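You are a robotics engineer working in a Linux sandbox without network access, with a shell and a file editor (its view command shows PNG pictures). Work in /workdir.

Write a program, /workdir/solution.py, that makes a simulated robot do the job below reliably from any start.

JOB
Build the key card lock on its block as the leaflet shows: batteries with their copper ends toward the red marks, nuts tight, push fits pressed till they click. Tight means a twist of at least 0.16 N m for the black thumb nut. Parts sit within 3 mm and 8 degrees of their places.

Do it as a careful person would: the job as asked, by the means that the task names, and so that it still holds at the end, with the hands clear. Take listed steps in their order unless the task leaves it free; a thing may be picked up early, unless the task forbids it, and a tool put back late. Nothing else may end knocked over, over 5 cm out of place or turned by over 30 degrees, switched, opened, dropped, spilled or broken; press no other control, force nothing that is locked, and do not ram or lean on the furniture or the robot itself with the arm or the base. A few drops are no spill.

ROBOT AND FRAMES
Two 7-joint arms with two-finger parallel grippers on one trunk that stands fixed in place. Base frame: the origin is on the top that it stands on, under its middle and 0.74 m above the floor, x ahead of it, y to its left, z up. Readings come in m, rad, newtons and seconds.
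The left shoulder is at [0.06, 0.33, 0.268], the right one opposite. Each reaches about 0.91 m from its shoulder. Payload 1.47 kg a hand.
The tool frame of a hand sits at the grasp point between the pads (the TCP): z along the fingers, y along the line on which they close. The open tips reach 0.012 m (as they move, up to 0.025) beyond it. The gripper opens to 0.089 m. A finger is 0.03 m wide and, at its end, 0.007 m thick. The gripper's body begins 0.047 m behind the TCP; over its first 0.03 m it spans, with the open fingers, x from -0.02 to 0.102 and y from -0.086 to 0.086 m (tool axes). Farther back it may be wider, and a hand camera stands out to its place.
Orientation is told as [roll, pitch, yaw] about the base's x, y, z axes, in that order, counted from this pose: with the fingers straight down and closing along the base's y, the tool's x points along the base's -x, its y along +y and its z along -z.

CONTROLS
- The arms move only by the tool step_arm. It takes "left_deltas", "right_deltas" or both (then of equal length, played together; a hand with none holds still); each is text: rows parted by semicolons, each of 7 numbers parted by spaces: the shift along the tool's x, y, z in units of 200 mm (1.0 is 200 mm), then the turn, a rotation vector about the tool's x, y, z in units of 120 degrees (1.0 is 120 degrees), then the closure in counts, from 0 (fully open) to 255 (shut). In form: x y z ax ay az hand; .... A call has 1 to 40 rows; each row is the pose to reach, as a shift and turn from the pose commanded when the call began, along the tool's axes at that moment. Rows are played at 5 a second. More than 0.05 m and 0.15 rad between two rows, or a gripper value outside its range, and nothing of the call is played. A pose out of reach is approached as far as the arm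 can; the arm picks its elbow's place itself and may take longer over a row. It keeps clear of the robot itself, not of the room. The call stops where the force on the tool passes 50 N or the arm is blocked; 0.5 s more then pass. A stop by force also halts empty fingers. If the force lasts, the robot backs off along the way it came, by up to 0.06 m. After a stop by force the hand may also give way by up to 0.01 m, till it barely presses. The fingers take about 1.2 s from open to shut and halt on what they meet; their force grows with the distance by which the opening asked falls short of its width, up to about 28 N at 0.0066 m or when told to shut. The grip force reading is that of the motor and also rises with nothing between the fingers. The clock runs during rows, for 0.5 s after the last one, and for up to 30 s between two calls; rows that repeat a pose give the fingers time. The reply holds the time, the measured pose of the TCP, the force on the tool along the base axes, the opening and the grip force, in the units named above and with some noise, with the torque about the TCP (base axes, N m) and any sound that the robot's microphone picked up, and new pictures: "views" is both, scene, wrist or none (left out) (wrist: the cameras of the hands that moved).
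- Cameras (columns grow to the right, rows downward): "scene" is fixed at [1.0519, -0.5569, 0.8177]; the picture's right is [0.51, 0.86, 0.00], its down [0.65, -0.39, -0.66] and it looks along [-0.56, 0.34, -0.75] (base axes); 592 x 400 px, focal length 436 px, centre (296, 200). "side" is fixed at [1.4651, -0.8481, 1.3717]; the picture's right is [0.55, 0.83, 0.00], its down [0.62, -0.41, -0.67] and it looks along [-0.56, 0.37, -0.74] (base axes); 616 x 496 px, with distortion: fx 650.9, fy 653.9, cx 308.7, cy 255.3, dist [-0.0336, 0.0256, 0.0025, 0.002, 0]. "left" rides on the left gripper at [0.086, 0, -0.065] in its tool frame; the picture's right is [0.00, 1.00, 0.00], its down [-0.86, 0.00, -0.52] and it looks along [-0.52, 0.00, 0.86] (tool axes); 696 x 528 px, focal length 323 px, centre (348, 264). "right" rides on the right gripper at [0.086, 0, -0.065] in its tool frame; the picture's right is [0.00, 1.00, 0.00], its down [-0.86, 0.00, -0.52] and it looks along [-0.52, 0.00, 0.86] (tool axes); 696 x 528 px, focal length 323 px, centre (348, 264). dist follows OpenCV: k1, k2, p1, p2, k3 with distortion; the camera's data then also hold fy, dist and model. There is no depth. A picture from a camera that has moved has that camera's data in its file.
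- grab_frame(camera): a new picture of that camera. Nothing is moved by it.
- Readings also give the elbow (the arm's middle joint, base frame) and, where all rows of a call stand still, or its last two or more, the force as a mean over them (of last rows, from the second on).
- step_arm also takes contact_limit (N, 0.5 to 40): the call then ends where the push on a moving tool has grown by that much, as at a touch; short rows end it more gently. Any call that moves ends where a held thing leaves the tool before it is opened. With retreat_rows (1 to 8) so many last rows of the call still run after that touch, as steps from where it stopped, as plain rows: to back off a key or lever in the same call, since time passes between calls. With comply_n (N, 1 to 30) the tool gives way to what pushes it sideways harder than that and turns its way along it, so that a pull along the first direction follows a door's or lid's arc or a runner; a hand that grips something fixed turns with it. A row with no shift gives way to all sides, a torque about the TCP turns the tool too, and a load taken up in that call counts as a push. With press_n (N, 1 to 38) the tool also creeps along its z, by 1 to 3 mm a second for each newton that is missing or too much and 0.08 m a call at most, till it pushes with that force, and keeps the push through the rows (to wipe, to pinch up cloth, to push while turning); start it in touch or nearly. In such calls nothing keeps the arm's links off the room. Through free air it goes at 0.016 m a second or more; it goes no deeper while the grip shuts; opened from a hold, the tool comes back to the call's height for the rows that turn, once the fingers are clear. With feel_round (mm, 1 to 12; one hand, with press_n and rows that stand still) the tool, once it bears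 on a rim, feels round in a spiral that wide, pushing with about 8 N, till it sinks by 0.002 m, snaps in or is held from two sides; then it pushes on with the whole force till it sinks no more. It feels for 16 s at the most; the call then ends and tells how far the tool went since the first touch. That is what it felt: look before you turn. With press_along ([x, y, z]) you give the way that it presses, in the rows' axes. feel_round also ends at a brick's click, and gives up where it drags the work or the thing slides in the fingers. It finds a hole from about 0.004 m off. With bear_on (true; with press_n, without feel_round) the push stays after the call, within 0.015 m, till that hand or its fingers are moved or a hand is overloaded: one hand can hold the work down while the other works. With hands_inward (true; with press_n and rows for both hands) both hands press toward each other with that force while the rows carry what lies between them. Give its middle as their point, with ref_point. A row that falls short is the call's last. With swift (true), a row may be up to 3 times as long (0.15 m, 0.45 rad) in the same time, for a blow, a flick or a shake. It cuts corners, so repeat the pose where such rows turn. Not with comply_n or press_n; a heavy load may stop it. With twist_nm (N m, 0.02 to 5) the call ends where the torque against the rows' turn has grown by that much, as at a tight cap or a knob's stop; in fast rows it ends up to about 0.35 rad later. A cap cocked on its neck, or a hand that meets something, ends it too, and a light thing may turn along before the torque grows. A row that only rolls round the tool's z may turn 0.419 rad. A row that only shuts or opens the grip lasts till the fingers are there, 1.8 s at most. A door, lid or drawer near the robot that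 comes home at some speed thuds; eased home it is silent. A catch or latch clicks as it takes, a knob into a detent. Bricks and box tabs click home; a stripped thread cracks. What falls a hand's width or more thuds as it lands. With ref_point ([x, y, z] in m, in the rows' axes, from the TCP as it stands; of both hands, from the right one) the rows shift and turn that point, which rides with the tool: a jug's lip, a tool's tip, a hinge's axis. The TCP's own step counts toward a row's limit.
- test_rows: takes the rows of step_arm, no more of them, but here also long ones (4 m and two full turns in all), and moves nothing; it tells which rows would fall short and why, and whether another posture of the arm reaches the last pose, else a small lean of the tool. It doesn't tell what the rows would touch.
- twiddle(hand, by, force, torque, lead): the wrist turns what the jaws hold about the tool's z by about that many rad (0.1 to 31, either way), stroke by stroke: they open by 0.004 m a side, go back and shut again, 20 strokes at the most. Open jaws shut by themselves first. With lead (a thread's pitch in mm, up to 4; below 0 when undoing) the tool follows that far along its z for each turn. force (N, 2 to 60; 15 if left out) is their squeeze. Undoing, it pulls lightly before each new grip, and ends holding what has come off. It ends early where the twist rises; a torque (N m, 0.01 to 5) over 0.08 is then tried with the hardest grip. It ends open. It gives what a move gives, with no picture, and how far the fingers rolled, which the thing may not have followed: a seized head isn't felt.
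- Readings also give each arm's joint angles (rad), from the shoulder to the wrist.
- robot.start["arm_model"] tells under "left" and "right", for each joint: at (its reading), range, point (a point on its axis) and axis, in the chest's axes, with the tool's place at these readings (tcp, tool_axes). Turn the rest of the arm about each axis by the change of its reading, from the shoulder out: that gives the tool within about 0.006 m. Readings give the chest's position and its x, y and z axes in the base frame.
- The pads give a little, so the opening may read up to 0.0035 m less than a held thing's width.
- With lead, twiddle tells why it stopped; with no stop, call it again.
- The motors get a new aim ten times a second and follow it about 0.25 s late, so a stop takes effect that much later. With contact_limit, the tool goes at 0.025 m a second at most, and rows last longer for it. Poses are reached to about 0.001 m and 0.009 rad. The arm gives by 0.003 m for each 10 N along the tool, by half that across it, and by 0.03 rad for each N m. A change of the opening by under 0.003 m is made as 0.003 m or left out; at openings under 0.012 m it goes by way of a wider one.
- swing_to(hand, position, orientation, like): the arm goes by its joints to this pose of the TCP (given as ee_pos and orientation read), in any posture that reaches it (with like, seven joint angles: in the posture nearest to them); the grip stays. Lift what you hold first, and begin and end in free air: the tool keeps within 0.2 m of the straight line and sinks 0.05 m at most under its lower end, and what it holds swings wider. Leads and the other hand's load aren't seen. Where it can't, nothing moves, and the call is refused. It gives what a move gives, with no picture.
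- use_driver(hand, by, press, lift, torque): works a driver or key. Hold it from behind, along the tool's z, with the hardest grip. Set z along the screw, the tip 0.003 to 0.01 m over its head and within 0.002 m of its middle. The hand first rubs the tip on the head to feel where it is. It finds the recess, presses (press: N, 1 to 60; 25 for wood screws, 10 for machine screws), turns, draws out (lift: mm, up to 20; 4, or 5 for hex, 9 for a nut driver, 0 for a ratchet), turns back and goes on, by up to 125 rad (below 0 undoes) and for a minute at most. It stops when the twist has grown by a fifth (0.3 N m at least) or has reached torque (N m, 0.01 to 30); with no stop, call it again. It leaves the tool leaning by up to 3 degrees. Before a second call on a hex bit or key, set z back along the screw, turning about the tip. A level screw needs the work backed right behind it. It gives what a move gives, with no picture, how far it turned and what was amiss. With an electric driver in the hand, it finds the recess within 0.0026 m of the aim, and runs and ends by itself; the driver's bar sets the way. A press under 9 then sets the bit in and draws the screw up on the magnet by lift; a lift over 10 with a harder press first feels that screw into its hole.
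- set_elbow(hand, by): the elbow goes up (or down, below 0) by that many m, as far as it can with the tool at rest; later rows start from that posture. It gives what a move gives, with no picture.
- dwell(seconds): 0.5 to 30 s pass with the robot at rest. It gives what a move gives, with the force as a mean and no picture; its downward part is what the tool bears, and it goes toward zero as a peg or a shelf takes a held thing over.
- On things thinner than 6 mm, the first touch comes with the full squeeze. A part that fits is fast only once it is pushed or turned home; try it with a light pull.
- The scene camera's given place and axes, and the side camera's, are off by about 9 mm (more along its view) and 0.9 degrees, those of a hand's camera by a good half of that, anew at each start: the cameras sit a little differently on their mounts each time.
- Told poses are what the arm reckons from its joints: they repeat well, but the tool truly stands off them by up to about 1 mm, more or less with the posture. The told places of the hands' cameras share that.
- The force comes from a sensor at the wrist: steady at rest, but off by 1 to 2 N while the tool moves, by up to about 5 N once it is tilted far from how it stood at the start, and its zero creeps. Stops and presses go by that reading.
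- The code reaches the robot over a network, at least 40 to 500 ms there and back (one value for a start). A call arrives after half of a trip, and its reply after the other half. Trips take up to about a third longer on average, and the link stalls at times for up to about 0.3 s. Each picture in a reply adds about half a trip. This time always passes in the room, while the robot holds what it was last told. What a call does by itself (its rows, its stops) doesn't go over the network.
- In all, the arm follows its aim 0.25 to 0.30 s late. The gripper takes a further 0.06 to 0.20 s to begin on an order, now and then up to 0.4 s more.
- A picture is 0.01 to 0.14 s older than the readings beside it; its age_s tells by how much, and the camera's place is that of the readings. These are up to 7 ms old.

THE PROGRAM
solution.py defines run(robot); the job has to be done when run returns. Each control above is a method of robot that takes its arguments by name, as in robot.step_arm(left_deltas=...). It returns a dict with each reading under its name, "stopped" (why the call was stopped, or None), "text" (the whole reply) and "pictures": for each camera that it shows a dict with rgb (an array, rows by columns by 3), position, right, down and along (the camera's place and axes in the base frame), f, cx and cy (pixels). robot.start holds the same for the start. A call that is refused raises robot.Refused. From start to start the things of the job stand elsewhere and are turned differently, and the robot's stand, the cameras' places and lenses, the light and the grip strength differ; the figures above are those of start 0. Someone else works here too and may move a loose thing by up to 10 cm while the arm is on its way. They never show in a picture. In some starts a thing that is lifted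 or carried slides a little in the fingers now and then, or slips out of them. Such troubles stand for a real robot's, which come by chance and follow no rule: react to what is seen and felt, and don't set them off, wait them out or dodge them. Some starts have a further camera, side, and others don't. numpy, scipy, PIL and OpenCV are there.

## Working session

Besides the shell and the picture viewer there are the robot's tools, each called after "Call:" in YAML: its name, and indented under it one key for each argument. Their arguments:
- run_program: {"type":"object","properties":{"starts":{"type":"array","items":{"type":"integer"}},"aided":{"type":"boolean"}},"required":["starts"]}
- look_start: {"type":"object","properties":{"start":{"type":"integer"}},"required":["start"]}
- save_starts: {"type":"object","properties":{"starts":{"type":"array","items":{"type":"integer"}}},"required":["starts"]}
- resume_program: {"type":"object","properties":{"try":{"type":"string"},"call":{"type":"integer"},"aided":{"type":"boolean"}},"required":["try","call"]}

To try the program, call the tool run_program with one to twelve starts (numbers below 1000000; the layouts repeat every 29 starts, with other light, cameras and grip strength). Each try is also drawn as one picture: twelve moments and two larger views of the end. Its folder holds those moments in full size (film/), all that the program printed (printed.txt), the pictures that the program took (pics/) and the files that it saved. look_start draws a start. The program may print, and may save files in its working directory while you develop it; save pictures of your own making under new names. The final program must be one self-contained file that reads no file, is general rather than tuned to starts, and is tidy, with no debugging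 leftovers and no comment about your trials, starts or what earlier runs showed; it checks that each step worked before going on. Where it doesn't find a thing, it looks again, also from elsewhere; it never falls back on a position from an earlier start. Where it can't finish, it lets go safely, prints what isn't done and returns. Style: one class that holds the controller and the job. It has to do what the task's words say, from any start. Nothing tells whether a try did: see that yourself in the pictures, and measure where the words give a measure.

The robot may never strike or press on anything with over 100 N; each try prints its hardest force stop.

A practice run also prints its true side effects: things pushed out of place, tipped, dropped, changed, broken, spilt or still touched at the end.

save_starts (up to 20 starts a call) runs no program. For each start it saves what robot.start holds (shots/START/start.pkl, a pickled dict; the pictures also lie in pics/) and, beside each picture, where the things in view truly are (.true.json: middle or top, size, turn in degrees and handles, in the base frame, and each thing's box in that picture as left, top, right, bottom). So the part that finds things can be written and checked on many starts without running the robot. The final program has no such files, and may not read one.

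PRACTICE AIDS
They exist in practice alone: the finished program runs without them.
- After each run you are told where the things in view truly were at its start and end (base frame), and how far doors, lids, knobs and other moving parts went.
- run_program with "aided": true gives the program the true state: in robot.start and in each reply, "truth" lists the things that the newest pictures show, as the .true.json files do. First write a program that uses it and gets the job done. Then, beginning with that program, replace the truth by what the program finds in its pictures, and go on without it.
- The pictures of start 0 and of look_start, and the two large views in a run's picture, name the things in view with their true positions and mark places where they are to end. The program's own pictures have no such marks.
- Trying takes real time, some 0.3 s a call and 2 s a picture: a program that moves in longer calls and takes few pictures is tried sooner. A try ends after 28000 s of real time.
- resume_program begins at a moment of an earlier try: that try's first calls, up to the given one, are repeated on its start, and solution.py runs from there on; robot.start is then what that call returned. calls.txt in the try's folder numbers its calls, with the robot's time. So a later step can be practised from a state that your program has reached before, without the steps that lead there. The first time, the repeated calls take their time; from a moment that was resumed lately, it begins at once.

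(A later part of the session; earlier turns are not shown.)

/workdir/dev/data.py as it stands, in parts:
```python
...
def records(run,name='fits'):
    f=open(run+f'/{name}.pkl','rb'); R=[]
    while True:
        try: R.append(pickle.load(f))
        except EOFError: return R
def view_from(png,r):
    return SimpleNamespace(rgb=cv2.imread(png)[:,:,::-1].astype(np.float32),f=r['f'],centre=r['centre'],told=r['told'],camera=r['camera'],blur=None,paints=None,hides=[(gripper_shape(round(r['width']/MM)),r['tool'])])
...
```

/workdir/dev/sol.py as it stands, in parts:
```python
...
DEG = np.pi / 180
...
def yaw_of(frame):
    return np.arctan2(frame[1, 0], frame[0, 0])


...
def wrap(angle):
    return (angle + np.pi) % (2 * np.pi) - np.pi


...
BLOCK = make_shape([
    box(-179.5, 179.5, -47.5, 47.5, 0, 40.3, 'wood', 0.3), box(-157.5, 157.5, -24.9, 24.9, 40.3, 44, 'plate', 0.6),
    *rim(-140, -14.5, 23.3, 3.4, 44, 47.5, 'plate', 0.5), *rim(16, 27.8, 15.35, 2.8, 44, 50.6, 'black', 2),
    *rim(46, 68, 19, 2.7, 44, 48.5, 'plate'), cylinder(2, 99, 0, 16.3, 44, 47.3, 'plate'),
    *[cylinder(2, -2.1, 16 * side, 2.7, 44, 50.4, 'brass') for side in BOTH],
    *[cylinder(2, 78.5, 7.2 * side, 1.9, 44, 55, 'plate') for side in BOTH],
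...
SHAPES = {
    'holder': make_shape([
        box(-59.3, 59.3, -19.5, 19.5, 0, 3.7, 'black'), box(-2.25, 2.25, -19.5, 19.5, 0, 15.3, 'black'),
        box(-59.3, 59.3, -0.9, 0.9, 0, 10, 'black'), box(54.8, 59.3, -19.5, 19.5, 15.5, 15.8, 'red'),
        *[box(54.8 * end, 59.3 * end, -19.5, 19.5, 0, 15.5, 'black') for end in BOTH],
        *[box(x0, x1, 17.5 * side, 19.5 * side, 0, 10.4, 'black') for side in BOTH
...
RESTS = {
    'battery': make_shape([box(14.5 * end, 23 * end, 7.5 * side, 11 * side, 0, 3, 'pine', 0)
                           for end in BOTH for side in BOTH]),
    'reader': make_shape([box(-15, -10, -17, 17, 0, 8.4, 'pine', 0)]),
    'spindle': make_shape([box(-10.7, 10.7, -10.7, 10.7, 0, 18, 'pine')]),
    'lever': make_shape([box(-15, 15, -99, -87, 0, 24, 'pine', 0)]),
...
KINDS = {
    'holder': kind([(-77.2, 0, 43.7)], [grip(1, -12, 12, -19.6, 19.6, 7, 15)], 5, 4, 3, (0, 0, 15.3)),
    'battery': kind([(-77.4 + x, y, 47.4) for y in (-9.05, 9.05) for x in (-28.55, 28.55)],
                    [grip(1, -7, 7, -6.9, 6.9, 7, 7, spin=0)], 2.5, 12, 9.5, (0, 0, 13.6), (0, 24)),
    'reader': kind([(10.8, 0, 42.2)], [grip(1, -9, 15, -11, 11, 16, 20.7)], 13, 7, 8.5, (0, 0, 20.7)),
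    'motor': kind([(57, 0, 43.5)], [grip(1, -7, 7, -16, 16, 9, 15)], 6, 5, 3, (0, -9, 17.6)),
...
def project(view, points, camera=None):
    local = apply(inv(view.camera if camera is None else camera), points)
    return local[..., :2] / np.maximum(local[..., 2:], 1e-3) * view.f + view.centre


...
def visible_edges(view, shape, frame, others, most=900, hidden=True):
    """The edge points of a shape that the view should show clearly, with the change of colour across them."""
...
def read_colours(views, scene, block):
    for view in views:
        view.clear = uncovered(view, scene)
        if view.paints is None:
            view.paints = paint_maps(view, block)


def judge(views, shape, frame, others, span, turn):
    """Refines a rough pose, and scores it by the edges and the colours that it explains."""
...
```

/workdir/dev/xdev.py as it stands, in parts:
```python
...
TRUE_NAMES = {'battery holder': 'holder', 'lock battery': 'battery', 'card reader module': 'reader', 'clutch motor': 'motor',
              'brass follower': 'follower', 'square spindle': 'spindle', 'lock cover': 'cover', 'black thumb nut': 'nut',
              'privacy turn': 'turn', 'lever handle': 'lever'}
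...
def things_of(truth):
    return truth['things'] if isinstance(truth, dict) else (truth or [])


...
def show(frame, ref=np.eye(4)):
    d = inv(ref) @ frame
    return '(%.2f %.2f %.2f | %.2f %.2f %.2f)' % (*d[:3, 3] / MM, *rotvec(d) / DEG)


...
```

```bash
cd /workdir && cat dev/xdev.py /tmp/x1.py dev/data.py dev/ed.py dev/sec.sh dev/tr.py dev/crop.py; ls runs; df -h /workdir | tail -1
```

```text
# ================================================================ dev only
import pickle, os, time, functools
np.set_printoptions(precision=2, suppress=True, linewidth=200)
TRUE_NAMES = {'battery holder': 'holder', 'lock battery': 'battery', 'card reader module': 'reader', 'clutch motor': 'motor',
              'brass follower': 'follower', 'square spindle': 'spindle', 'lock cover': 'cover', 'black thumb nut': 'nut',
              'privacy turn': 'turn', 'lever handle': 'lever'}
LOG = open('dev.txt', 'a', buffering=1)


def log(*a):
    print(*a, file=LOG)


class Spy:
    def __init__(s, robot, count=0):
        s.robot, s.count, s.start, s.truth = robot, count, robot.start, robot.start.get('truth')
        s.Refused = robot.Refused

    def __getattr__(s, name):
        def call(**kw):
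            try: r = getattr(s.robot, name)(**kw)
            except s.Refused as e:
                log('    REFUSED', name, e, str(kw)[:300]); raise
            s.count += 1
            if r.get('truth'): s.truth = r['truth']
            open('log.txt', 'a').write(f'#### {s.count} {name} {str(kw)[-330:]}\n' + r['text'] + '\n')
            extra = [l for l in r['text'].split('\n') if l and not l.startswith(('left_', 'right_', 'chest', 'time_s', 'left joints', 'right joints', 'stops so far'))]
            if name != 'grab_frame' and extra:
                log(f'    [{s.count} {name}]', ' | '.join(extra).replace("the force on the tool changed by as much as was asked; the commanded pose now lies on the row's line, as far along as the tool got", 'TOUCH')[:420])
            return r
        return call


def things_of(truth):
    return truth['things'] if isinstance(truth, dict) else (truth or [])


def true_frame(t, shape):
    f = flat(*t['centre'], t['yaw'] * DEG) @ pose(-shape.centre)
    f[2, 3] = MAT_TOP
    return f


def show(frame, ref=np.eye(4)):
    d = inv(ref) @ frame
    return '(%.2f %.2f %.2f | %.2f %.2f %.2f)' % (*d[:3, 3] / MM, *rotvec(d) / DEG)


def shape_name(shape):
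    return 'block' if shape is BLOCK else next((k for k, v in SHAPES.items() if v is shape), None) or next(('rest_' + k for k, v in RESTS.items() if v is shape), 'other')


DEV, DONE = SimpleNamespace(d=None), set()
plain_fit = fit


def fit(views, shape, frame, others=(), sigmas=ON_TABLE, about=None, windows=(4, 2.5, 1.5, 1)):
    found = plain_fit(views, shape, frame, others, sigmas, about, windows)
    d = DEV.d
    import sys
    who = sys._getframe(1).f_code.co_name
    if who == 'judge': return found
    log(f'    {d.robot.count} {who} {shape_name(shape)} moved', show(found.frame, frame), 'share %.2f' % found.share, 'at', show(found.frame, d.block) if d.block is not None and shape is not BLOCK else show(found.frame))
    return found


class Dev(LockBuilder):
    def __init__(s, robot, state=None):
        DEV.d = s
        if state:
            vars(s).update(pickle.load(open(state, 'rb')))
            s.robot = Spy(robot, s.count)
            for p in s.parts: p.shape, p.kind = SHAPES[p.name], KINDS[p.name]
            s.rests = [(RESTS[n], f) for n, f in s.rests]
            return
        super().__init__(Spy(robot))

    def from_truth(s):
        for t in things_of(s.robot.start['truth']):
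            if t['name'] == 'lock test block':
                s.block = true_frame(t, BLOCK)
            elif t['name'] in TRUE_NAMES:
                n = TRUE_NAMES[t['name']]
                f = true_frame(t, SHAPES[n])
                s.parts.append(SimpleNamespace(name=n, shape=SHAPES[n], kind=KINDS[n], frame=f, seat=None, score=1))
                if n in RESTS: s.rests.append((RESTS[n], f))

    def look(s):
        import sys
        v = super().look(); who = sys._getframe(1).f_code.co_name
        bare = lambda p: {k: x for k, x in vars(p).items() if k not in ('shape', 'kind')}
        rec = dict(who=who, call=s.robot.count, hand=s.hand, camera=v.camera, told=v.told, f=v.f, centre=v.centre, tool=s.tool(), width=float(s.reading('gripper_width')),
                   block=s.block, truth=s.robot.truth, parts=[bare(p) for p in s.parts], held=s.held and bare(s.held), rests=[(shape_name(a)[5:], f) for a, f in s.rests], time=s.reply['time_s'])
        pickle.dump(rec, open('views.pkl', 'ab'))
        cv2.imwrite(f'v{s.robot.count:03d}.png', np.clip(v.rgb, 0, 255).astype(np.uint8)[:, :, ::-1])
        if s.held: s.tell(s.held, 'HELD ' + who, s.tool())
        return v

    def audit(s):
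        """true things that no believed part stands for"""
        for t in things_of(s.robot.truth):
            n = TRUE_NAMES.get(t['name'])
            if n and s.block is not None and not any(p.name == n and np.linalg.norm(np.array(t['centre']) - apply(p.frame, p.shape.centre)) < 0.006 for p in s.parts):
                log('    UNKNOWN', n, apply(inv(s.block), t['centre']) / MM, 'yaw %.0f' % (wrap(t['yaw'] * DEG - yaw_of(s.block)) / DEG), 'tilt', t['tilt'], 'size', t['size'])

    def survey(s, attempt=0):
        t = time.process_time(); super().survey(attempt)
        s.robot.grab_frame(camera='scene')
        import resource
        log('SURVEY', attempt, '%.0f s cpu' % (time.process_time() - t), resource.getrusage(resource.RUSAGE_SELF).ru_maxrss // 1000, 'MB', ' '.join('%s%.2f' % (p.name[:3], p.score) for p in s.loose())); s.audit()
        for p in s.loose():
            if attempt == 0 or not hasattr(p, 'told'): log('    found', p.name, show(p.frame, s.block)); p.told = 1

    def mount(s, name, seat):
        s.checkpoint(f'{s.robot.count}_{name}')
        try:
            return super().mount(name, seat)
        except RuntimeError as e:
            log('TROUBLE', e, 'at call', s.robot.count, 'tool', show(s.tool(), s.block), 'q', s.reading('joint angles'))
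            s.robot.grab_frame(camera='scene'); s.audit(); s.look(); s.audit()
            raise

    def complete(s, name, seat):
        for attempt in (1, 2, 3):
            try: return s.mount(name, seat)
            except RuntimeError as e:
                try:
                    s.let_go(); s.closeups(); s.survey(attempt)
                except RuntimeError as e: log('RECOVERY failed', e)
                if not s.loose(name): break
        log('SKIP', name)

    def closeups(s):
        for t in list(things_of(s.robot.truth)):
            n = TRUE_NAMES.get(t['name'])
            if n and not any(p.name == n and np.linalg.norm(np.array(t['centre']) - apply(p.frame, p.shape.centre)) < 0.006 for p in s.parts) and tuple(np.round(t['centre'], 2)) not in DONE:
                DONE.add(tuple(np.round(t['centre'], 2))); log('CLOSEUPS', n, s.robot.count)
                for a in (0, 2.1, 4.2): s.look_at(np.array(t['centre']), 0.18, 0.125, (0.6 * np.cos(a), 0.6 * np.sin(a), 0))

    def still_there(s, part):
        view, others = s.look(), s.things(part)
        read_colours([view], others, s.block)
        match = judge([view], part.shape, part.frame, others, 0.004, 6 * DEG)
        log('    STILL', part.name, 'share %.2f score %.2f' % (match.share, match.score), show(match.frame, part.frame)); s.tell(part, 'BEFORE', s.tool())
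        return any(TRUE_NAMES.get(t['name']) == part.name and np.linalg.norm(np.array(t['centre']) - apply(part.frame, part.shape.centre)) < 0.005 for t in things_of(s.robot.truth))

    def measure_loose(s, part):
        f = part.frame; r = super().measure_loose(part)
        log('    loose moved', show(part.frame, f), r); s.tell(part); return r

    def checkpoint(s, name):
        s.count = s.robot.count
        st = {k: v for k, v in vars(s).items() if k != 'robot'}
        st['rests'] = [(shape_name(a)[5:], f) for a, f in s.rests]
        pickle.dump(st, open(f'cp_{name}.pkl', 'wb'))
        log(f'CHECKPOINT {name} call {s.count}')

    def tell(s, part, label='TRUE', axes=None):
        axes = s.block if axes is None else axes
        for t in things_of(s.robot.truth):
            if TRUE_NAMES.get(t['name']) == part.name and np.linalg.norm(np.array(t['centre']) - apply(part.frame, part.shape.centre)) < 0.016 + 0.03 * (part.name not in ('battery',)):
                log('   ', label, part.name, 'off by', ((t['centre'] - apply(part.frame, part.shape.centre)) @ axes[:3, :3] / MM).round(1), 'yaw %.0f' % (wrap(t['yaw'] * DEG - yaw_of(part.frame)) / DEG), 'tilt', t['tilt'])

    def where(s, label):
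        p = s.held
        at = show(p.frame, s.seat_now(p)) if p else 'tip ' + str(apply(inv(s.block) @ s.tool(), (0, 0, tip_reach(0))) / MM)
        log('   ', label, at, 'F', s.reading('force'), 'M', s.reading('moment'), 'w %.1f' % (s.reading('gripper_width') / MM))

    def plan(s, part, *a, **k):
        t = time.time(); p = super().plan(part, *a, **k)
        if p: log(f'PLAN {part.name} {p.hand} cost {p.cost:.2f} lean {slant((part.frame @ p.grasp)[:3, 2]) / DEG:.0f}/{slant((p.place @ p.grasp)[:3, 2]) / DEG:.0f} x-axis', (inv(s.block) @ p.place @ p.grasp)[:3, 0], 'tip', apply(p.grasp, (0, 0, tip_reach(p.grip.width))) / MM, '%.1f s' % (time.time() - t), 'at %.0f s' % s.reply['time_s'])
        else: log('PLAN none', part.name)
        return p

    def press(s, force, **k):
        r = super().press(force, **k); s.where(f'press {force}'); return r

    def move(s, target, step=0.03, **k):
        r = super().move(target, step, **k)
        if not r: s.where('touch')
        return r

    def take(s, part, plan):
        super().take(part, plan); log('    taken w %.1f' % (s.reading('gripper_width') / MM), s.reading('grip_force'), 'q', s.reading('joint angles')); s.look()

    def measure_seated(s, part):
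        r = super().measure_seated(part); s.tell(part); return r

    def calibrate_camera(s):
        super().calibrate_camera(); log('CAL', s.hand, show(s.arm.correction), 'block', show(s.block))

def run(robot):
    import traceback
    try:
        d = Dev(robot); d.run(); log('END', d.reply['time_s'])
    except Exception:
        log(traceback.format_exc()); print('EXC')
import sys,os,json,glob,pickle,time
os.chdir('/tmp')
exec(open('/workdir/dev/sol.py').read()+open('/workdir/dev/xdev.py').read())
LOG=sys.stdout
fit=plain_fit
def records(run,name='fits'):
    f=open(run+f'/{name}.pkl','rb'); R=[]
    while True:
        try: R.append(pickle.load(f))
        except EOFError: return R
def view_from(png,r):
    return SimpleNamespace(rgb=cv2.imread(png)[:,:,::-1].astype(np.float32),f=r['f'],centre=r['centre'],told=r['told'],camera=r['camera'],blur=None,paints=None,hides=[(gripper_shape(round(r['width']/MM)),r['tool'])])
# kit layout in the block frame as measured on start 0
KIT=[('holder',-285.5,-154.8,4),('battery',-245.3,-28.8,180),('battery',-245.8,-83.4,0),('battery',-330.5,-28,0),('battery',-330.7,-83.2,180),('reader',-139.5,-200.2,0),('motor',-60.3,-200.4,70),
 ('follower',244.6,-30.4,-20),('spindle',244.5,-115.5,0),('cover',-0.5,-117,0),('nut',24.6,-199.8,0),('nut',86.6,-200.1,0),('turn',154.5,-200.1,30),('lever',320.3,-35.5,0)]
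def kit(block): return [(n,block@flat(x*MM,y*MM,0,a*DEG)) for n,x,y,a in KIT]
def survey(n,run='018'):
    out=[]
    for k in ('s0','s1','s2'):
        r=pickle.load(open(f'/workdir/runs/{run}_start{n}/k_{k}.pkl','rb')); out.append(view_from(f'/workdir/runs/{run}_start{n}/k_{k}.png',r))
    return out,r['block']
STARTS=[2,5,9,10,13,17,20,22,24,26]
def draw(view,scene,im=None,col=(0,255,255),z=1):
    im=cv2.resize(np.clip(view.rgb,0,255).astype(np.uint8),None,fx=z,fy=z,interpolation=cv2.INTER_CUBIC) if im is None else im
    for k,(s,f) in enumerate(scene):
        e=visible_edges(view,s,f,scene[:k]+scene[k+1:])
        for p in e.pixel:
            x,y=np.round((p+.5)*z-.5).astype(int); im[y,x]=col
    return im
def all_views(n,run='018'):
    """calibration + survey views, recalibrated together"""
    p=f'/tmp/av_{run}_{n}.pkl'
    if os.path.exists(p): return pickle.load(open(p,'rb'))
    d=f'/workdir/runs/{run}_start{n}'
    views,B=survey(n,run); scene=[(SHAPES[a],f) for a,f in kit(B)]
    cal=[view_from(f"{d}/v{r['call']:03d}.png",r) for r in records(d) if r['who']=='calibrate_camera']
    C=inv(views[0].told)@views[0].camera
    for v in cal: v.camera=v.told@C
    m=[fit([v],BLOCK,seek(v,BLOCK,B,scene,.008,DEG),scene,FREE).matched[0] for v in cal+views]
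    C2,B2=calibrate(m,B)
    for v in cal+views: v.camera=v.told@C2
    print(n,'old',show(C),show(B),'\n   new',show(C2),show(B2))
    print('   ',*[show(fit([v],BLOCK,B2,scene).frame,B2).replace(' 0.00 | ',' ').replace('-0.00 ','').replace('0.00 ','') for v in cal+views])
    pickle.dump((cal+views,B2),open(p,'wb')); return cal+views,B2
def eight_views(n):
    views,B=all_views(n); r=pickle.load(open(f'/workdir/runs/018_start{n}/k_block.pkl','rb')); v=view_from(f'/workdir/runs/018_start{n}/k_block.png',r)
    v.camera=v.told@inv(views[0].told)@views[0].camera
    for w in views: w.blur=None; w.paints=None
    return views+[v],B
def sub(f,a,b,n=1):
    f='/workdir/dev/'+f
    s=open(f).read(); assert s.count(a)>=1,(f,a); assert n!=1 or s.count(a)==1,('many',f,a); open(f,'w').write(s.replace(a,b))
def between(f,a,b,new):
    f='/workdir/dev/'+f
    s=open(f).read(); i=s.index(a); j=s.index(b,i+1) if b else len(s); open(f,'w').write(s[:i]+new+s[j:])
# sec.sh RUN part starts...
r=$1; p=$2; shift; shift
for s in "$@"; do echo "== $s"; awk -v p="_$p " '/^CHECKPOINT/{f=index($0,p)} f' /workdir/runs/${r}_start$s/dev.txt | grep -v "^CHECKP\|STILL\|BEFORE\|loose moved\|TOUCH\|found \|UNKNOWN" | sed 's/ M \[[^]]*\]//; s/  */ /g' | cut -c1-170; done
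# tr.py RUN start name from to : truth of a part over the views
import sys; a=sys.argv[1:]
exec(open('/workdir/dev/data.py').read())
for r in records(f'/workdir/runs/{a[0]}_start{a[1]}','views'):
    if int(a[3])<=r['call']<=int(a[4]):
        b=[t for t in things_of(r['truth']) if t['name']=='lock test block']
        for t in things_of(r['truth']):
            if TRUE_NAMES.get(t['name'])==a[2]: print(r['call'],r['who'],(apply(inv(r['block']),t['centre'])/MM).round(1),'yaw %.0f'%(wrap(t['yaw']*DEG-yaw_of(r['block']))/DEG),'tilt',t['tilt'],'block',b and (apply(inv(r['block']),b[0]['centre'])/MM).round(1),{k:v for k,v in t.items() if k not in('name','centre','yaw','tilt','size','box')} if len(a)>5 else '')
# crop.py x0 y0 x1 y1 zoom cols RUN_start:call ...
import sys,cv2,numpy as np
a=sys.argv[1:]; x0,y0,x1,y1=map(int,a[:4]); z=float(a[4]); cols=int(a[5]); ims=[]
for s in a[6:]:
    if ':' in s: run,s=s.split(':')
    r,n=run.split('_'); im=cv2.imread(f'/workdir/runs/{r}_start{n}/v{int(s):03d}.png')
    im=cv2.resize(im[y0:y1,x0:x1],None,fx=z,fy=z,interpolation=cv2.INTER_CUBIC if z>1 else cv2.INTER_AREA); cv2.putText(im,f'{n}:{s}',(4,16),0,.5,(0,255,0),1); ims.append(im)
while len(ims)%cols: ims.append(ims[0]*0)
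cv2.imwrite('/tmp/m.png',np.vstack([np.hstack(ims[i:i+cols]) for i in range(0,len(ims),cols)]))
003_start6
004_start0
005_start0
006_start0
007_start0
008_start0
009_start0
010_start0
011_start0
012_start0
013_start0
014_start0
015_start0
016_start0
017_start0
018_start10
018_start13
018_start17
018_start2
018_start20
018_start22
018_start24
018_start26
018_start5
018_start9
019_start22
019_start24
019_start9
020_start1
020_start2
020_start20
020_start22
020_start24
020_start3
020_start4
020_start5
020_start6
020_start7
020_start8
020_start9
021_start1
021_start2
021_start20
021_start22
021_start24
021_start26
021_start4
021_start5
021_start6
021_start7
021_start9
/dev/vda        252G  4.0G   78G   5% /
```

View /workdir/start0/pics/000_scene.png

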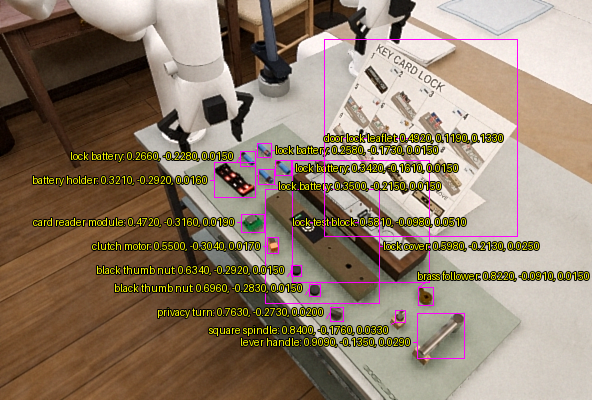

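```bash
cd /workdir && ls runs/021_start4 | grep -v "^v[0-9]" | head -50; grep -n "TROUBLE\|SKIP\|END" runs/021_start*/dev.txt | cut -c1-130
```

```text
calls.txt
cp_123_battery.pkl
cp_171_battery.pkl
cp_197_battery.pkl
cp_226_reader.pkl
cp_263_motor.pkl
cp_286_follower.pkl
cp_317_spindle.pkl
cp_360_cover.pkl
cp_46_holder.pkl
cp_482_cover.pkl
cp_523_cover.pkl
cp_568_nut.pkl
cp_594_nut.pkl
cp_621_turn.pkl
cp_645_lever.pkl
cp_71_battery.pkl
cp_97_battery.pkl
dev.txt
film
film.png
log.txt
pics
printed.txt
solution.py
views.pkl
runs/021_start1/dev.txt:52:TROUBLE the battery has been moved at call 79 tool (-243.52 -27.38 28.09 | 0.60 179.86 0.01) q [ 0.66 -
runs/021_start1/dev.txt:238:TROUBLE the spindle is not where it was at call 349 tool (-297.58 -28.48 86.69 | -179.15 7.37 11.74) q
runs/021_start1/dev.txt:247:TROUBLE the spindle cannot be gripped where it lies at call 390 tool (-254.32 -77.72 209.28 | -54.60 -
runs/021_start1/dev.txt:255:TROUBLE the spindle is not where it was at call 419 tool (287.95 -226.57 88.70 | -172.77 -21.03 -34.33
runs/021_start1/dev.txt:260:SKIP spindle
runs/021_start1/dev.txt:369:TROUBLE the lever did not come fast at call 587 tool (105.59 -2.42 146.18 | 124.61 -121.91 10.36) q [ 
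runs/021_start1/dev.txt:381:TROUBLE the lever is not where it was at call 632 tool (5.45 -223.77 84.75 | 179.98 0.19 -0.17) q [ 0.
runs/021_start1/dev.txt:393:TROUBLE the lever is not where it was at call 661 tool (298.43 -227.59 89.07 | -172.76 -6.24 -46.24) q
runs/021_start1/dev.txt:402:SKIP lever
runs/021_start1/dev.txt:403:END 1396.8
runs/021_start2/dev.txt:32:TROUBLE the fingers met something beside the holder at call 52 tool (-283.63 -155.26 39.10 | 178.98 6.5
runs/021_start2/dev.txt:173:TROUBLE the reader did not come fast at call 274 tool (2.36 -2.09 114.13 | 126.56 -126.60 -0.92) q [ 0
runs/021_start2/dev.txt:180:SKIP reader
runs/021_start2/dev.txt:219:TROUBLE the spindle is not to be seen at call 361 tool (101.17 0.02 115.61 | -176.26 0.30 -35.33) q [ 
runs/021_start2/dev.txt:231:TROUBLE the spindle cannot be gripped where it lies at call 402 tool (-304.19 18.62 209.55 | 121.09 -1
runs/021_start2/dev.txt:364:END 1230.2
runs/021_start20/dev.txt:165:TROUBLE the motor has been moved at call 222 tool (-59.63 -199.63 30.00 | -102.45 147.78 -0.04) q [0.
runs/021_start20/dev.txt:343:END 1107.7
runs/021_start22/dev.txt:30:TROUBLE the holder has been moved at call 56 tool (-280.54 -155.50 36.40 | 6.28 -164.49 1.58) q [ 0.24
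runs/021_start22/dev.txt:264:TROUBLE the nut did not come fast at call 390 tool (-147.77 0.30 138.11 | -113.04 -139.40 0.74) q [ 0
runs/021_start22/dev.txt:353:TROUBLE the nut keeps catching on its seat at call 509 tool (-150.89 1.37 116.76 | 166.17 68.92 0.21)
runs/021_start22/dev.txt:449:TROUBLE the nut keeps catching on its seat at call 641 tool (-151.21 1.82 116.30 | 166.59 68.13 0.40)
runs/021_start22/dev.txt:458:SKIP nut
runs/021_start22/dev.txt:520:END 1395.1
runs/021_start24/dev.txt:179:TROUBLE the follower is not where it was at call 240 tool (249.08 -31.17 88.10 | 170.05 -30.45 33.90)
runs/021_start24/dev.txt:203:TROUBLE the spindle is not to be seen at call 302 tool (102.36 -0.10 118.32 | -176.28 0.29 -35.72) q 
runs/021_start24/dev.txt:209:SKIP spindle
runs/021_start24/dev.txt:250:TROUBLE the nut is not where it was at call 396 tool (87.81 -199.04 84.35 | -94.40 153.01 -0.60) q [-
runs/021_start24/dev.txt:317:    d = Dev(robot); d.run(); log('END', d.reply['time_s'])
runs/021_start26/dev.txt:156:TROUBLE the reader did not come fast at call 215 tool (8.00 -0.70 115.85 | -127.10 126.87 -0.87) q [ 
runs/021_start26/dev.txt:160:SKIP reader
runs/021_start26/dev.txt:204:TROUBLE the spindle is not where it was at call 298 tool (245.14 -116.77 88.27 | -169.90 -31.11 -33.6
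runs/021_start26/dev.txt:337:END 1105.6
runs/021_start4/dev.txt:92:TROUBLE the battery has been moved at call 130 tool (-332.33 -27.97 29.47 | 179.62 0.62 -11.56) q [ 0.7
runs/021_start4/dev.txt:337:TROUBLE the cover keeps catching on its seat at call 449 tool (-0.78 0.60 85.75 | 179.90 -0.62 0.01) q
runs/021_start4/dev.txt:344:TROUBLE the cover is not where it was at call 486 tool (-0.78 -116.85 77.52 | -179.98 -0.01 1.25) q [ 
runs/021_start4/dev.txt:476:END 1231.3
runs/021_start5/dev.txt:171:TROUBLE the reader did not come fast at call 234 tool (1.99 -2.65 113.37 | -126.95 127.44 -0.39) q [ 0
runs/021_start5/dev.txt:176:SKIP reader
runs/021_start5/dev.txt:186:TROUBLE the motor slipped out at call 274 tool (-59.74 -201.48 133.86 | 146.52 104.12 0.12) q [-0.06 -
runs/021_start5/dev.txt:238:TROUBLE the spindle is not to be seen at call 385 tool (107.18 0.64 117.05 | 179.57 0.12 10.98) q [ 0.
runs/021_start5/dev.txt:249:TROUBLE the spindle is not where it was at call 418 tool (263.53 -111.92 88.14 | -164.04 -57.40 -21.88
runs/021_start5/dev.txt:260:TROUBLE the spindle is not where it was at call 447 tool (277.48 -223.05 88.82 | -170.59 -39.39 -22.45
runs/021_start5/dev.txt:269:SKIP spindle
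runs/021_start5/dev.txt:380:    d = Dev(robot); d.run(); log('END', d.reply['time_s'])
runs/021_start6/dev.txt:27:TROUBLE the holder is not to be seen at call 46 tool (-193.37 -137.42 186.80 | -28.81 -142.43 -9.12) q 
runs/021_start6/dev.txt:66:SKIP holder
runs/021_start6/dev.txt:75:TROUBLE the arm did not arrive at call 197 tool (-105.64 -9.45 107.20 | 0.07 172.67 0.34) q [ 0.11  0.7
runs/021_start6/dev.txt:116:TROUBLE the arm did not arrive at call 244 tool (-89.64 -11.81 109.20 | 179.46 -0.15 12.22) q [ 0.12  
runs/021_start6/dev.txt:161:TROUBLE the battery slipped out at call 290 tool (71.17 -15.89 148.30 | 0.63 172.21 -0.30) q [ 0.22  0
runs/021_start6/dev.txt:194:SKIP battery
runs/021_start6/dev.txt:197:TROUBLE the battery cannot be gripped where it lies at call 331 tool (264.06 -53.11 209.30 | 151.28 -7
runs/021_start6/dev.txt:232:TROUBLE the battery cannot be gripped where it lies at call 360 tool (-211.49 26.19 186.90 | 46.41 -13
runs/021_start6/dev.txt:267:TROUBLE the battery cannot be gripped where it lies at call 385 tool (354.23 -183.27 209.50 | -31.98 -
runs/021_start6/dev.txt:300:SKIP battery
runs/021_start6/dev.txt:303:TROUBLE the battery cannot be gripped where it lies at call 414 tool (-197.11 -143.02 187.20 | -28.93 
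runs/021_start6/dev.txt:339:TROUBLE the battery cannot be gripped where it lies at call 443 tool (335.55 -87.13 209.60 | -71.97 -1
runs/021_start6/dev.txt:377:TROUBLE the battery cannot be gripped where it lies at call 468 tool (-189.13 -145.66 186.50 | 8.96 -1
runs/021_start6/dev.txt:411:SKIP battery
runs/021_start6/dev.txt:414:TROUBLE the battery cannot be gripped where it lies at call 497 tool (335.45 -146.89 209.40 | -72.49 -
runs/021_start6/dev.txt:448:TROUBLE the battery cannot be gripped where it lies at call 526 tool (-197.31 -83.30 187.10 | -28.64 -
runs/021_start6/dev.txt:484:TROUBLE the battery cannot be gripped where it lies at call 551 tool (354.12 -183.18 209.70 | -32.14 -
runs/021_start6/dev.txt:517:SKIP battery
runs/021_start6/dev.txt:519:TROUBLE the reader is not to be seen at call 580 tool (-198.03 -142.93 185.70 | -28.75 -142.42 -9.56) 
runs/021_start6/dev.txt:552:SKIP reader
runs/021_start6/dev.txt:555:TROUBLE the motor cannot be gripped where it lies at call 609 tool (334.73 -87.03 209.80 | -72.18 -144
runs/021_start6/dev.txt:589:TROUBLE the motor cannot be gripped where it lies at call 638 tool (-197.67 -83.64 187.20 | -29.11 -14
runs/021_start6/dev.txt:623:SKIP motor
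runs/021_start6/dev.txt:627:TROUBLE the arm did not arrive at call 665 tool (-130.06 -111.49 194.90 | 156.25 -79.52 -9.95) q [ 0.2
runs/021_start6/dev.txt:680:TROUBLE the spindle cannot be gripped where it lies at call 716 tool (106.83 0.01 114.27 | 179.46 -0.0
runs/021_start6/dev.txt:713:SKIP spindle
runs/021_start6/dev.txt:715:TROUBLE the cover is not to be seen at call 745 tool (-210.17 26.41 187.13 | 46.43 -138.21 14.56) q [-
runs/021_start6/dev.txt:748:SKIP cover
runs/021_start6/dev.txt:750:TROUBLE the nut is not to be seen at call 774 tool (264.46 7.23 209.60 | 151.17 -75.27 26.69) q [ 0.09
runs/021_start6/dev.txt:782:SKIP nut
runs/021_start6/dev.txt:784:TROUBLE the nut is not to be seen at call 803 tool (-210.79 26.53 187.43 | 46.54 -138.45 14.34) q [-0.
runs/021_start6/dev.txt:817:SKIP nut
runs/021_start6/dev.txt:820:TROUBLE the turn is not where it was at call 836 tool (-248.72 -186.51 89.32 | 18.01 -149.02 4.95) q [
runs/021_start6/dev.txt:856:TROUBLE the turn is not where it was at call 869 tool (-203.68 -208.82 88.60 | -4.50 -157.45 -0.90) q 
runs/021_start6/dev.txt:890:TROUBLE the turn cannot be gripped where it lies at call 894 tool (354.30 -183.39 209.33 | -31.87 -157
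runs/021_start6/dev.txt:922:SKIP turn
runs/021_start6/dev.txt:933:    d = Dev(robot); d.run(); log('END', d.reply['time_s'])
runs/021_start7/dev.txt:127:TROUBLE the battery did not come fast at call 173 tool (-103.97 8.00 115.33 | 177.59 1.33 -15.02) q [ 
runs/021_start7/dev.txt:215:TROUBLE the battery keeps catching on its seat at call 291 tool (-109.63 9.55 99.50 | 176.47 0.23 35.4
runs/021_start7/dev.txt:233:TROUBLE the battery has been moved at call 351 tool (-331.66 -68.36 33.36 | -0.38 173.89 -46.24) q [ 0
runs/021_start7/dev.txt:241:SKIP battery
runs/021_start7/dev.txt:308:TROUBLE the follower is not where it was at call 464 tool (253.58 -33.10 85.04 | 175.82 -30.46 11.69) 
runs/021_start7/dev.txt:319:TROUBLE the follower is not where it was at call 509 tool (254.59 -33.49 85.84 | 176.13 -28.09 12.13) 
runs/021_start7/dev.txt:345:TROUBLE the spindle is not where it was at call 559 tool (244.61 -114.23 86.81 | 179.39 -0.04 11.78) q
runs/021_start7/dev.txt:354:SKIP spindle
runs/021_start7/dev.txt:395:TROUBLE the nut did not come fast at call 652 tool (-149.65 -0.89 131.35 | -172.09 50.27 0.33) q [ 0.0
runs/021_start7/dev.txt:491:TROUBLE the nut keeps catching on its seat at call 783 tool (-151.78 1.77 118.68 | -109.07 142.98 0.68
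runs/021_start7/dev.txt:593:TROUBLE the nut keeps catching on its seat at call 915 tool (-151.75 1.52 118.83 | 108.85 -142.95 0.37
runs/021_start7/dev.txt:609:SKIP nut
runs/021_start7/dev.txt:627:TROUBLE the nut did not come fast at call 972 tool (39.90 -0.65 129.22 | -178.01 23.49 0.54) q [ 0.12 
runs/021_start7/dev.txt:639:SKIP nut
runs/021_start7/dev.txt:661:TROUBLE the lever is not where it was at call 1028 tool (297.10 -61.18 90.00 | -110.40 110.11 -29.92) 
runs/021_start7/dev.txt:703:TROUBLE the lever did not come fast at call 1115 tool (101.28 0.12 129.14 | -127.03 124.86 -5.43) q [ 
runs/021_start7/dev.txt:726:TROUBLE the lever is not where it was at call 1156 tool (118.43 -93.41 84.88 | -177.24 -30.78 -0.15) q
runs/021_start7/dev.txt:745:SKIP lever
runs/021_start7/dev.txt:746:END 2159.4
runs/021_start9/dev.txt:108:TROUBLE the battery did not come fast at call 159 tool (-54.29 -3.81 115.16 | -179.30 -0.48 1.49) q [ 
runs/021_start9/dev.txt:158:TROUBLE the battery is not where it was at call 327 tool (-298.67 -18.37 86.39 | -0.53 -172.69 0.05) q
runs/021_start9/dev.txt:186:TROUBLE the battery cannot be gripped where it lies at call 364 tool (-309.84 -101.19 210.39 | 125.71 
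runs/021_start9/dev.txt:207:SKIP battery
runs/021_start9/dev.txt:293:TROUBLE the battery keeps catching on its seat at call 482 tool (-109.26 10.58 89.79 | 0.61 -172.97 -1
runs/021_start9/dev.txt:402:TROUBLE the battery keeps catching on its seat at call 604 tool (-110.03 9.75 88.89 | 0.68 -172.46 0.0
runs/021_start9/dev.txt:510:TROUBLE the battery keeps catching on its seat at call 722 tool (-108.30 10.34 87.99 | 0.18 -172.63 0.
runs/021_start9/dev.txt:534:SKIP battery
runs/021_start9/dev.txt:620:TROUBLE the battery keeps catching on its seat at call 845 tool (-51.22 10.18 90.86 | -179.99 0.14 1.0
runs/021_start9/dev.txt:728:TROUBLE the battery keeps catching on its seat at call 969 tool (-51.85 10.88 90.36 | 179.72 -0.14 0.3
runs/021_start9/dev.txt:829:TROUBLE the battery keeps catching on its seat at call 1064 tool (-49.78 10.01 92.16 | -0.00 171.95 0.
runs/021_start9/dev.txt:856:SKIP battery
runs/021_start9/dev.txt:859:TROUBLE the reader is not where it was at call 1117 tool (-198.94 -192.62 83.92 | 179.87 -2.30 -0.05) 
runs/021_start9/dev.txt:885:TROUBLE the reader is not where it was at call 1156 tool (-199.44 -193.31 85.52 | 179.67 -3.74 0.57) q
runs/021_start9/dev.txt:912:TROUBLE the reader is not where it was at call 1191 tool (-200.63 -195.93 84.13 | 179.86 3.46 0.13) q 
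runs/021_start9/dev.txt:936:SKIP reader
runs/021_start9/dev.txt:1106:TROUBLE the spindle is not where it was at call 1403 tool (163.04 -185.82 85.52 | 91.74 -154.82 0.29)
runs/021_start9/dev.txt:1129:TROUBLE the spindle is not where it was at call 1436 tool (302.59 -127.86 87.95 | -2.81 -164.42 -0.39
runs/021_start9/dev.txt:1152:TROUBLE the spindle is not where it was at call 1465 tool (-143.95 -181.87 85.99 | 138.21 -107.45 8.9
runs/021_start9/dev.txt:1172:SKIP spindle
runs/021_start9/dev.txt:1258:TROUBLE the cover keeps catching on its seat at call 1583 tool (-2.74 1.21 85.73 | 0.28 179.86 0.46) 
runs/021_start9/dev.txt:1367:TROUBLE the cover keeps catching on its seat at call 1705 tool (-2.68 2.22 89.48 | 0.24 180.00 -0.63)
runs/021_start9/dev.txt:1386:TROUBLE the cover is not where it was at call 1738 tool (-3.50 -114.20 77.18 | 2.67 179.86 -0.00) q [
runs/021_start9/dev.txt:1403:SKIP cover
runs/021_start9/dev.txt:1481:    d = Dev(robot); d.run(); log('END', d.reply['time_s'])
```

```bash
cd /workdir && cat > /tmp/l1.py <<'E'
exec(open('/workdir/dev/data.py').read())
import collections
for n in (1,2,4,5,7,20,22,24,26):
    R=records(f'/workdir/runs/021_start{n}','views')
    out=[]
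    for r in R:
        if r['who'] in('measure_loose',):
            p=min([p for p in r['parts'] if p['seat'] is None],key=lambda p:np.linalg.norm(p['frame'][:2,3]-r['tool'][:2,3]))
            if p['name'] in('spindle','follower','nut','turn'): out.append(f"{p['name'][:3]}:{r['call']}")
    print(n,' '.join(out), '| survey', [r['call'] for r in R if r['who']=='look_at'][:7])
E
python /tmp/l1.py
```

```text
1 fol:328 spi:349 spi:419 nut:479 nut:507 tur:532 | survey [9, 29, 33, 37, 41, 45, 87]
2 fol:344 spi:431 nut:479 nut:507 tur:536 | survey [9, 29, 33, 37, 41, 45, 60]
4 fol:290 spi:321 nut:572 nut:598 tur:625 | survey [9, 29, 33, 37, 41, 45, 138]
5 fol:368 spi:418 spi:447 nut:517 nut:551 tur:576 | survey [9, 29, 33, 37, 41, 45, 242]
7 fol:464 fol:509 fol:538 spi:559 nut:633 nut:697 nut:829 nut:953 tur:1005 | survey [9, 29, 33, 37, 41, 45, 181]
20 fol:292 spi:317 nut:365 nut:403 tur:428 | survey [9, 29, 33, 37, 41, 45, 230]
22 fol:307 spi:328 nut:370 nut:423 nut:555 nut:679 tur:704 | survey [12, 32, 36, 40, 44, 48, 64]
24 fol:240 fol:285 nut:368 nut:396 nut:441 tur:472 | survey [9, 29, 33, 37, 41, 45, 248]
26 fol:277 spi:298 spi:355 nut:397 nut:431 tur:458 | survey [9, 29, 33, 37, 41, 45, 223]
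```

```bash
cd /workdir && python dev/crop.py 248 130 448 300 1.6 4 021_4:321 021_20:317 021_22:328 021_26:298 021_26:355 021_7:559 021_2:431 021_5:418 021_24:240 021_7:464 021_7:538 021_4:290 021_24:396 021_24:368 021_24:472 021_2:536
```

```text
(no output)
```

View /tmp/m.png

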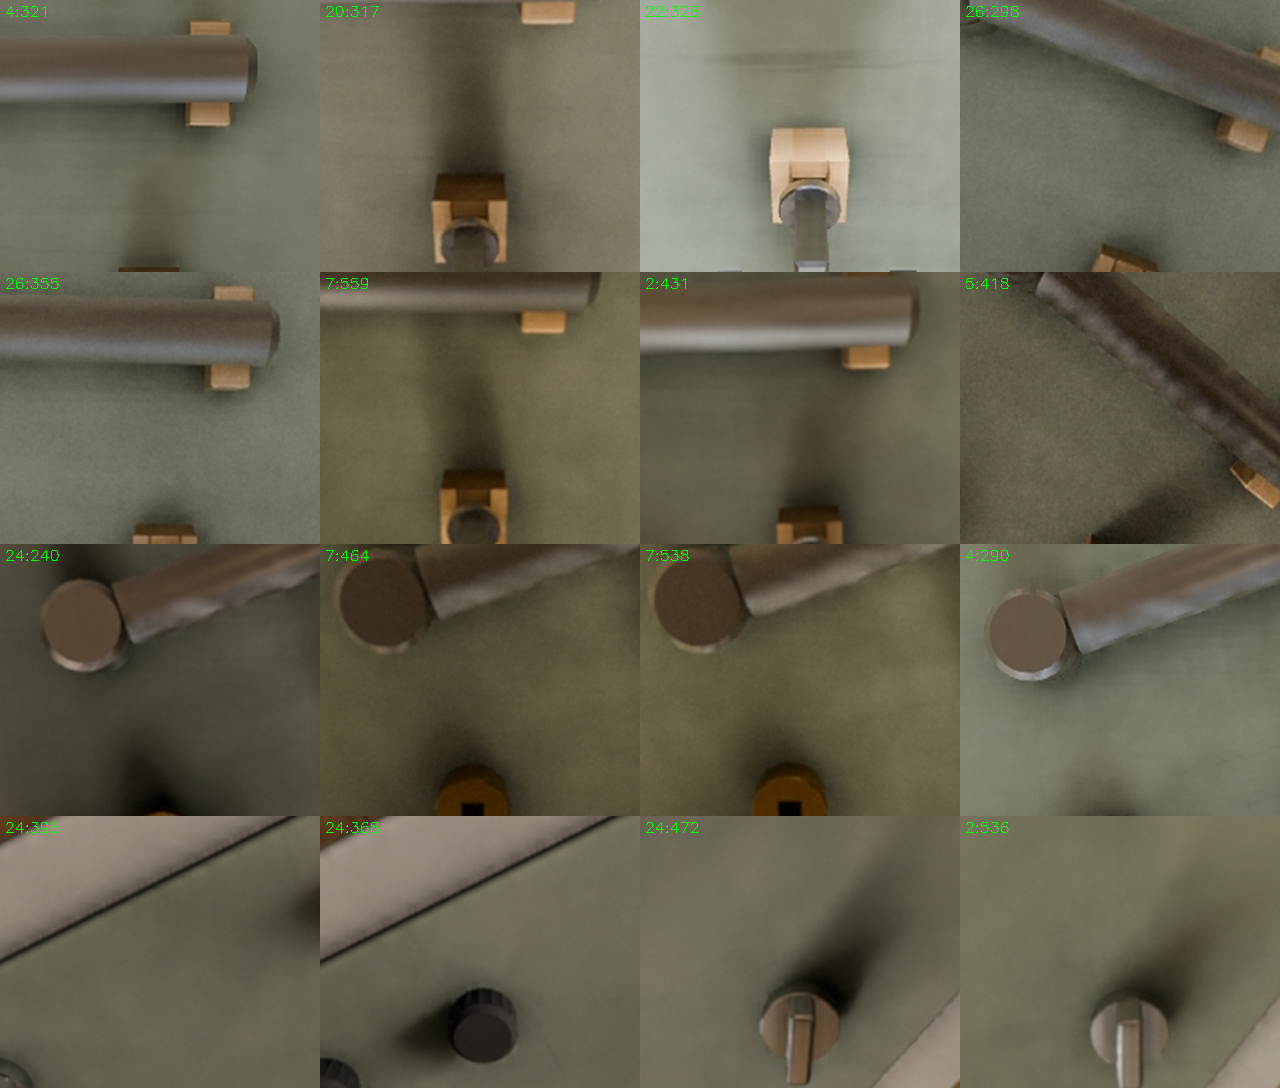

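```bash
cd /workdir && cat >> dev/data.py <<'E'
def load_parts(r):
    ps=[SimpleNamespace(**p) for p in r['parts']]
    for p in ps: p.shape,p.kind=SHAPES[p.name],KINDS[p.name]
    return ps
def scene_of(r,ps,*but):
    return [(BLOCK,r['block'])]+[(p.shape,p.frame) for p in ps if not any(p is b for b in but)]+[(RESTS[n],f) for n,f in r['rests']]
def get(run,n,call):
    r=next(r for r in records(f'/workdir/runs/{run}_start{n}','views') if r['call']==call)
    return r,view_from(f'/workdir/runs/{run}_start{n}/v{call:03d}.png',r)
def crop_at(view,point,half=60,z=2.5,scene=None,others=(),label=''):
    c=project(view,np.asarray(point)).round().astype(int)
    im=cv2.copyMakeBorder(np.clip(view.rgb,0,255).astype(np.uint8),400,400,400,400,cv2.BORDER_CONSTANT)
    c=np.clip(c,-300,[990,820]); x0,y0=c-half
    im=cv2.resize(im[y0+400:y0+400+2*half,x0+400:x0+400+2*half],None,fx=z,fy=z,interpolation=cv2.INTER_CUBIC)
    for k,(s,f) in enumerate(scene or []):
        e=visible_edges(view,s,f,list(others))
        for p in e.pixel:
            x,y=np.round((p-(x0,y0)+.5)*z-.5).astype(int)
            if 0<=x<im.shape[1] and 0<=y<im.shape[0]: im[y,x]=[(0,255,255),(255,0,255),(255,255,0)][k%3]
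    cv2.putText(im,label,(3,14),0,.45,(0,255,0),1); return im
def mosaic(ims,cols,path='/tmp/m.png'):
    ims=list(ims)
    while len(ims)%cols: ims.append(ims[0]*0)
    cv2.imwrite(path,np.vstack([np.hstack(ims[i:i+cols]) for i in range(0,len(ims),cols)])[:,:,::-1])
E
cat > /tmp/l2.py <<'E'
exec(open('/workdir/dev/data.py').read())
ims=[]
for n,c in [(4,321),(20,317),(22,328),(26,298),(26,355),(7,559),(2,431),(5,418),(24,240),(7,464),(7,538),(4,290),(20,292),(22,307),(2,344),(26,277)]:
    r,v=get('021',n,c); ps=load_parts(r)
    p=min([p for p in ps if p.seat is None],key=lambda p:np.linalg.norm(p.frame[:2,3]-r['tool'][:2,3]))
    t=[t for t in things_of(r['truth']) if TRUE_NAMES.get(t['name'])==p.name][0]
    o=scene_of(r,ps,p); read_colours([v],o,r['block'])
    j=judge([v],p.shape,p.frame,o,0.004,6*DEG)
    print(n,c,p.name,'share %.2f score %.2f'%(j.share,j.score),show(j.frame,r['block']),'true yaw %.0f'%(wrap(t['yaw']*DEG-yaw_of(r['block']))/DEG))
    ims.append(crop_at(v,t['centre'],60,2.6,[(p.shape,j.frame)],o,f'{n}:{c}'))
mosaic(ims,4)
E
python /tmp/l2.py
```

```text
4 321 spindle share 0.75 score 0.89 (244.28 -114.71 -0.39 | 0.00 -0.02 89.00) true yaw 0
20 317 spindle share 0.64 score 0.82 (243.95 -118.05 -0.20 | -0.01 0.01 -89.15) true yaw -0
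22 328 spindle share 0.85 score 1.02 (244.57 -114.96 -0.00 | 0.02 0.02 -179.59) true yaw -0
26 298 spindle share 0.64 score 0.68 (244.06 -115.75 -0.03 | 0.02 -0.01 20.03) true yaw -1
26 355 spindle share 0.69 score 0.76 (245.06 -114.83 -0.03 | 0.02 -0.01 1.15) true yaw -1
7 559 spindle share 0.52 score 0.66 (245.12 -114.76 -0.09 | 0.00 -0.02 93.43) true yaw -0
2 431 spindle share 0.62 score 0.99 (245.25 -114.53 -0.44 | 0.02 0.01 91.97) true yaw 0
5 418 spindle share 0.19 score 0.04 (260.16 -109.07 -0.06 | 0.01 -0.01 38.55) true yaw -0
24 240 follower share 0.28 score 0.80 (245.74 -30.38 0.10 | -0.00 0.03 -19.35) true yaw -20
7 464 follower share 0.30 score 0.91 (244.75 -29.57 -0.55 | 0.01 0.03 -20.57) true yaw -20
7 538 follower share 0.41 score 1.03 (244.99 -29.74 -0.55 | 0.01 0.03 -19.81) true yaw -20
4 290 follower share 0.67 score 1.31 (244.15 -29.97 -0.14 | 0.02 -0.04 -18.53) true yaw -20
20 292 follower share 0.54 score 1.14 (245.09 -32.69 -0.47 | 0.02 0.01 -22.06) true yaw -20
22 307 follower share 0.79 score 1.37 (243.78 -29.92 -0.24 | 0.00 -0.01 -19.92) true yaw -20
2 344 follower share 0.41 score 1.02 (245.48 -29.38 -0.56 | 0.01 0.03 -19.38) true yaw -20
26 277 follower share 0.74 score 1.30 (244.79 -30.29 -0.12 | 0.02 -0.05 -19.52) true yaw -21
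```

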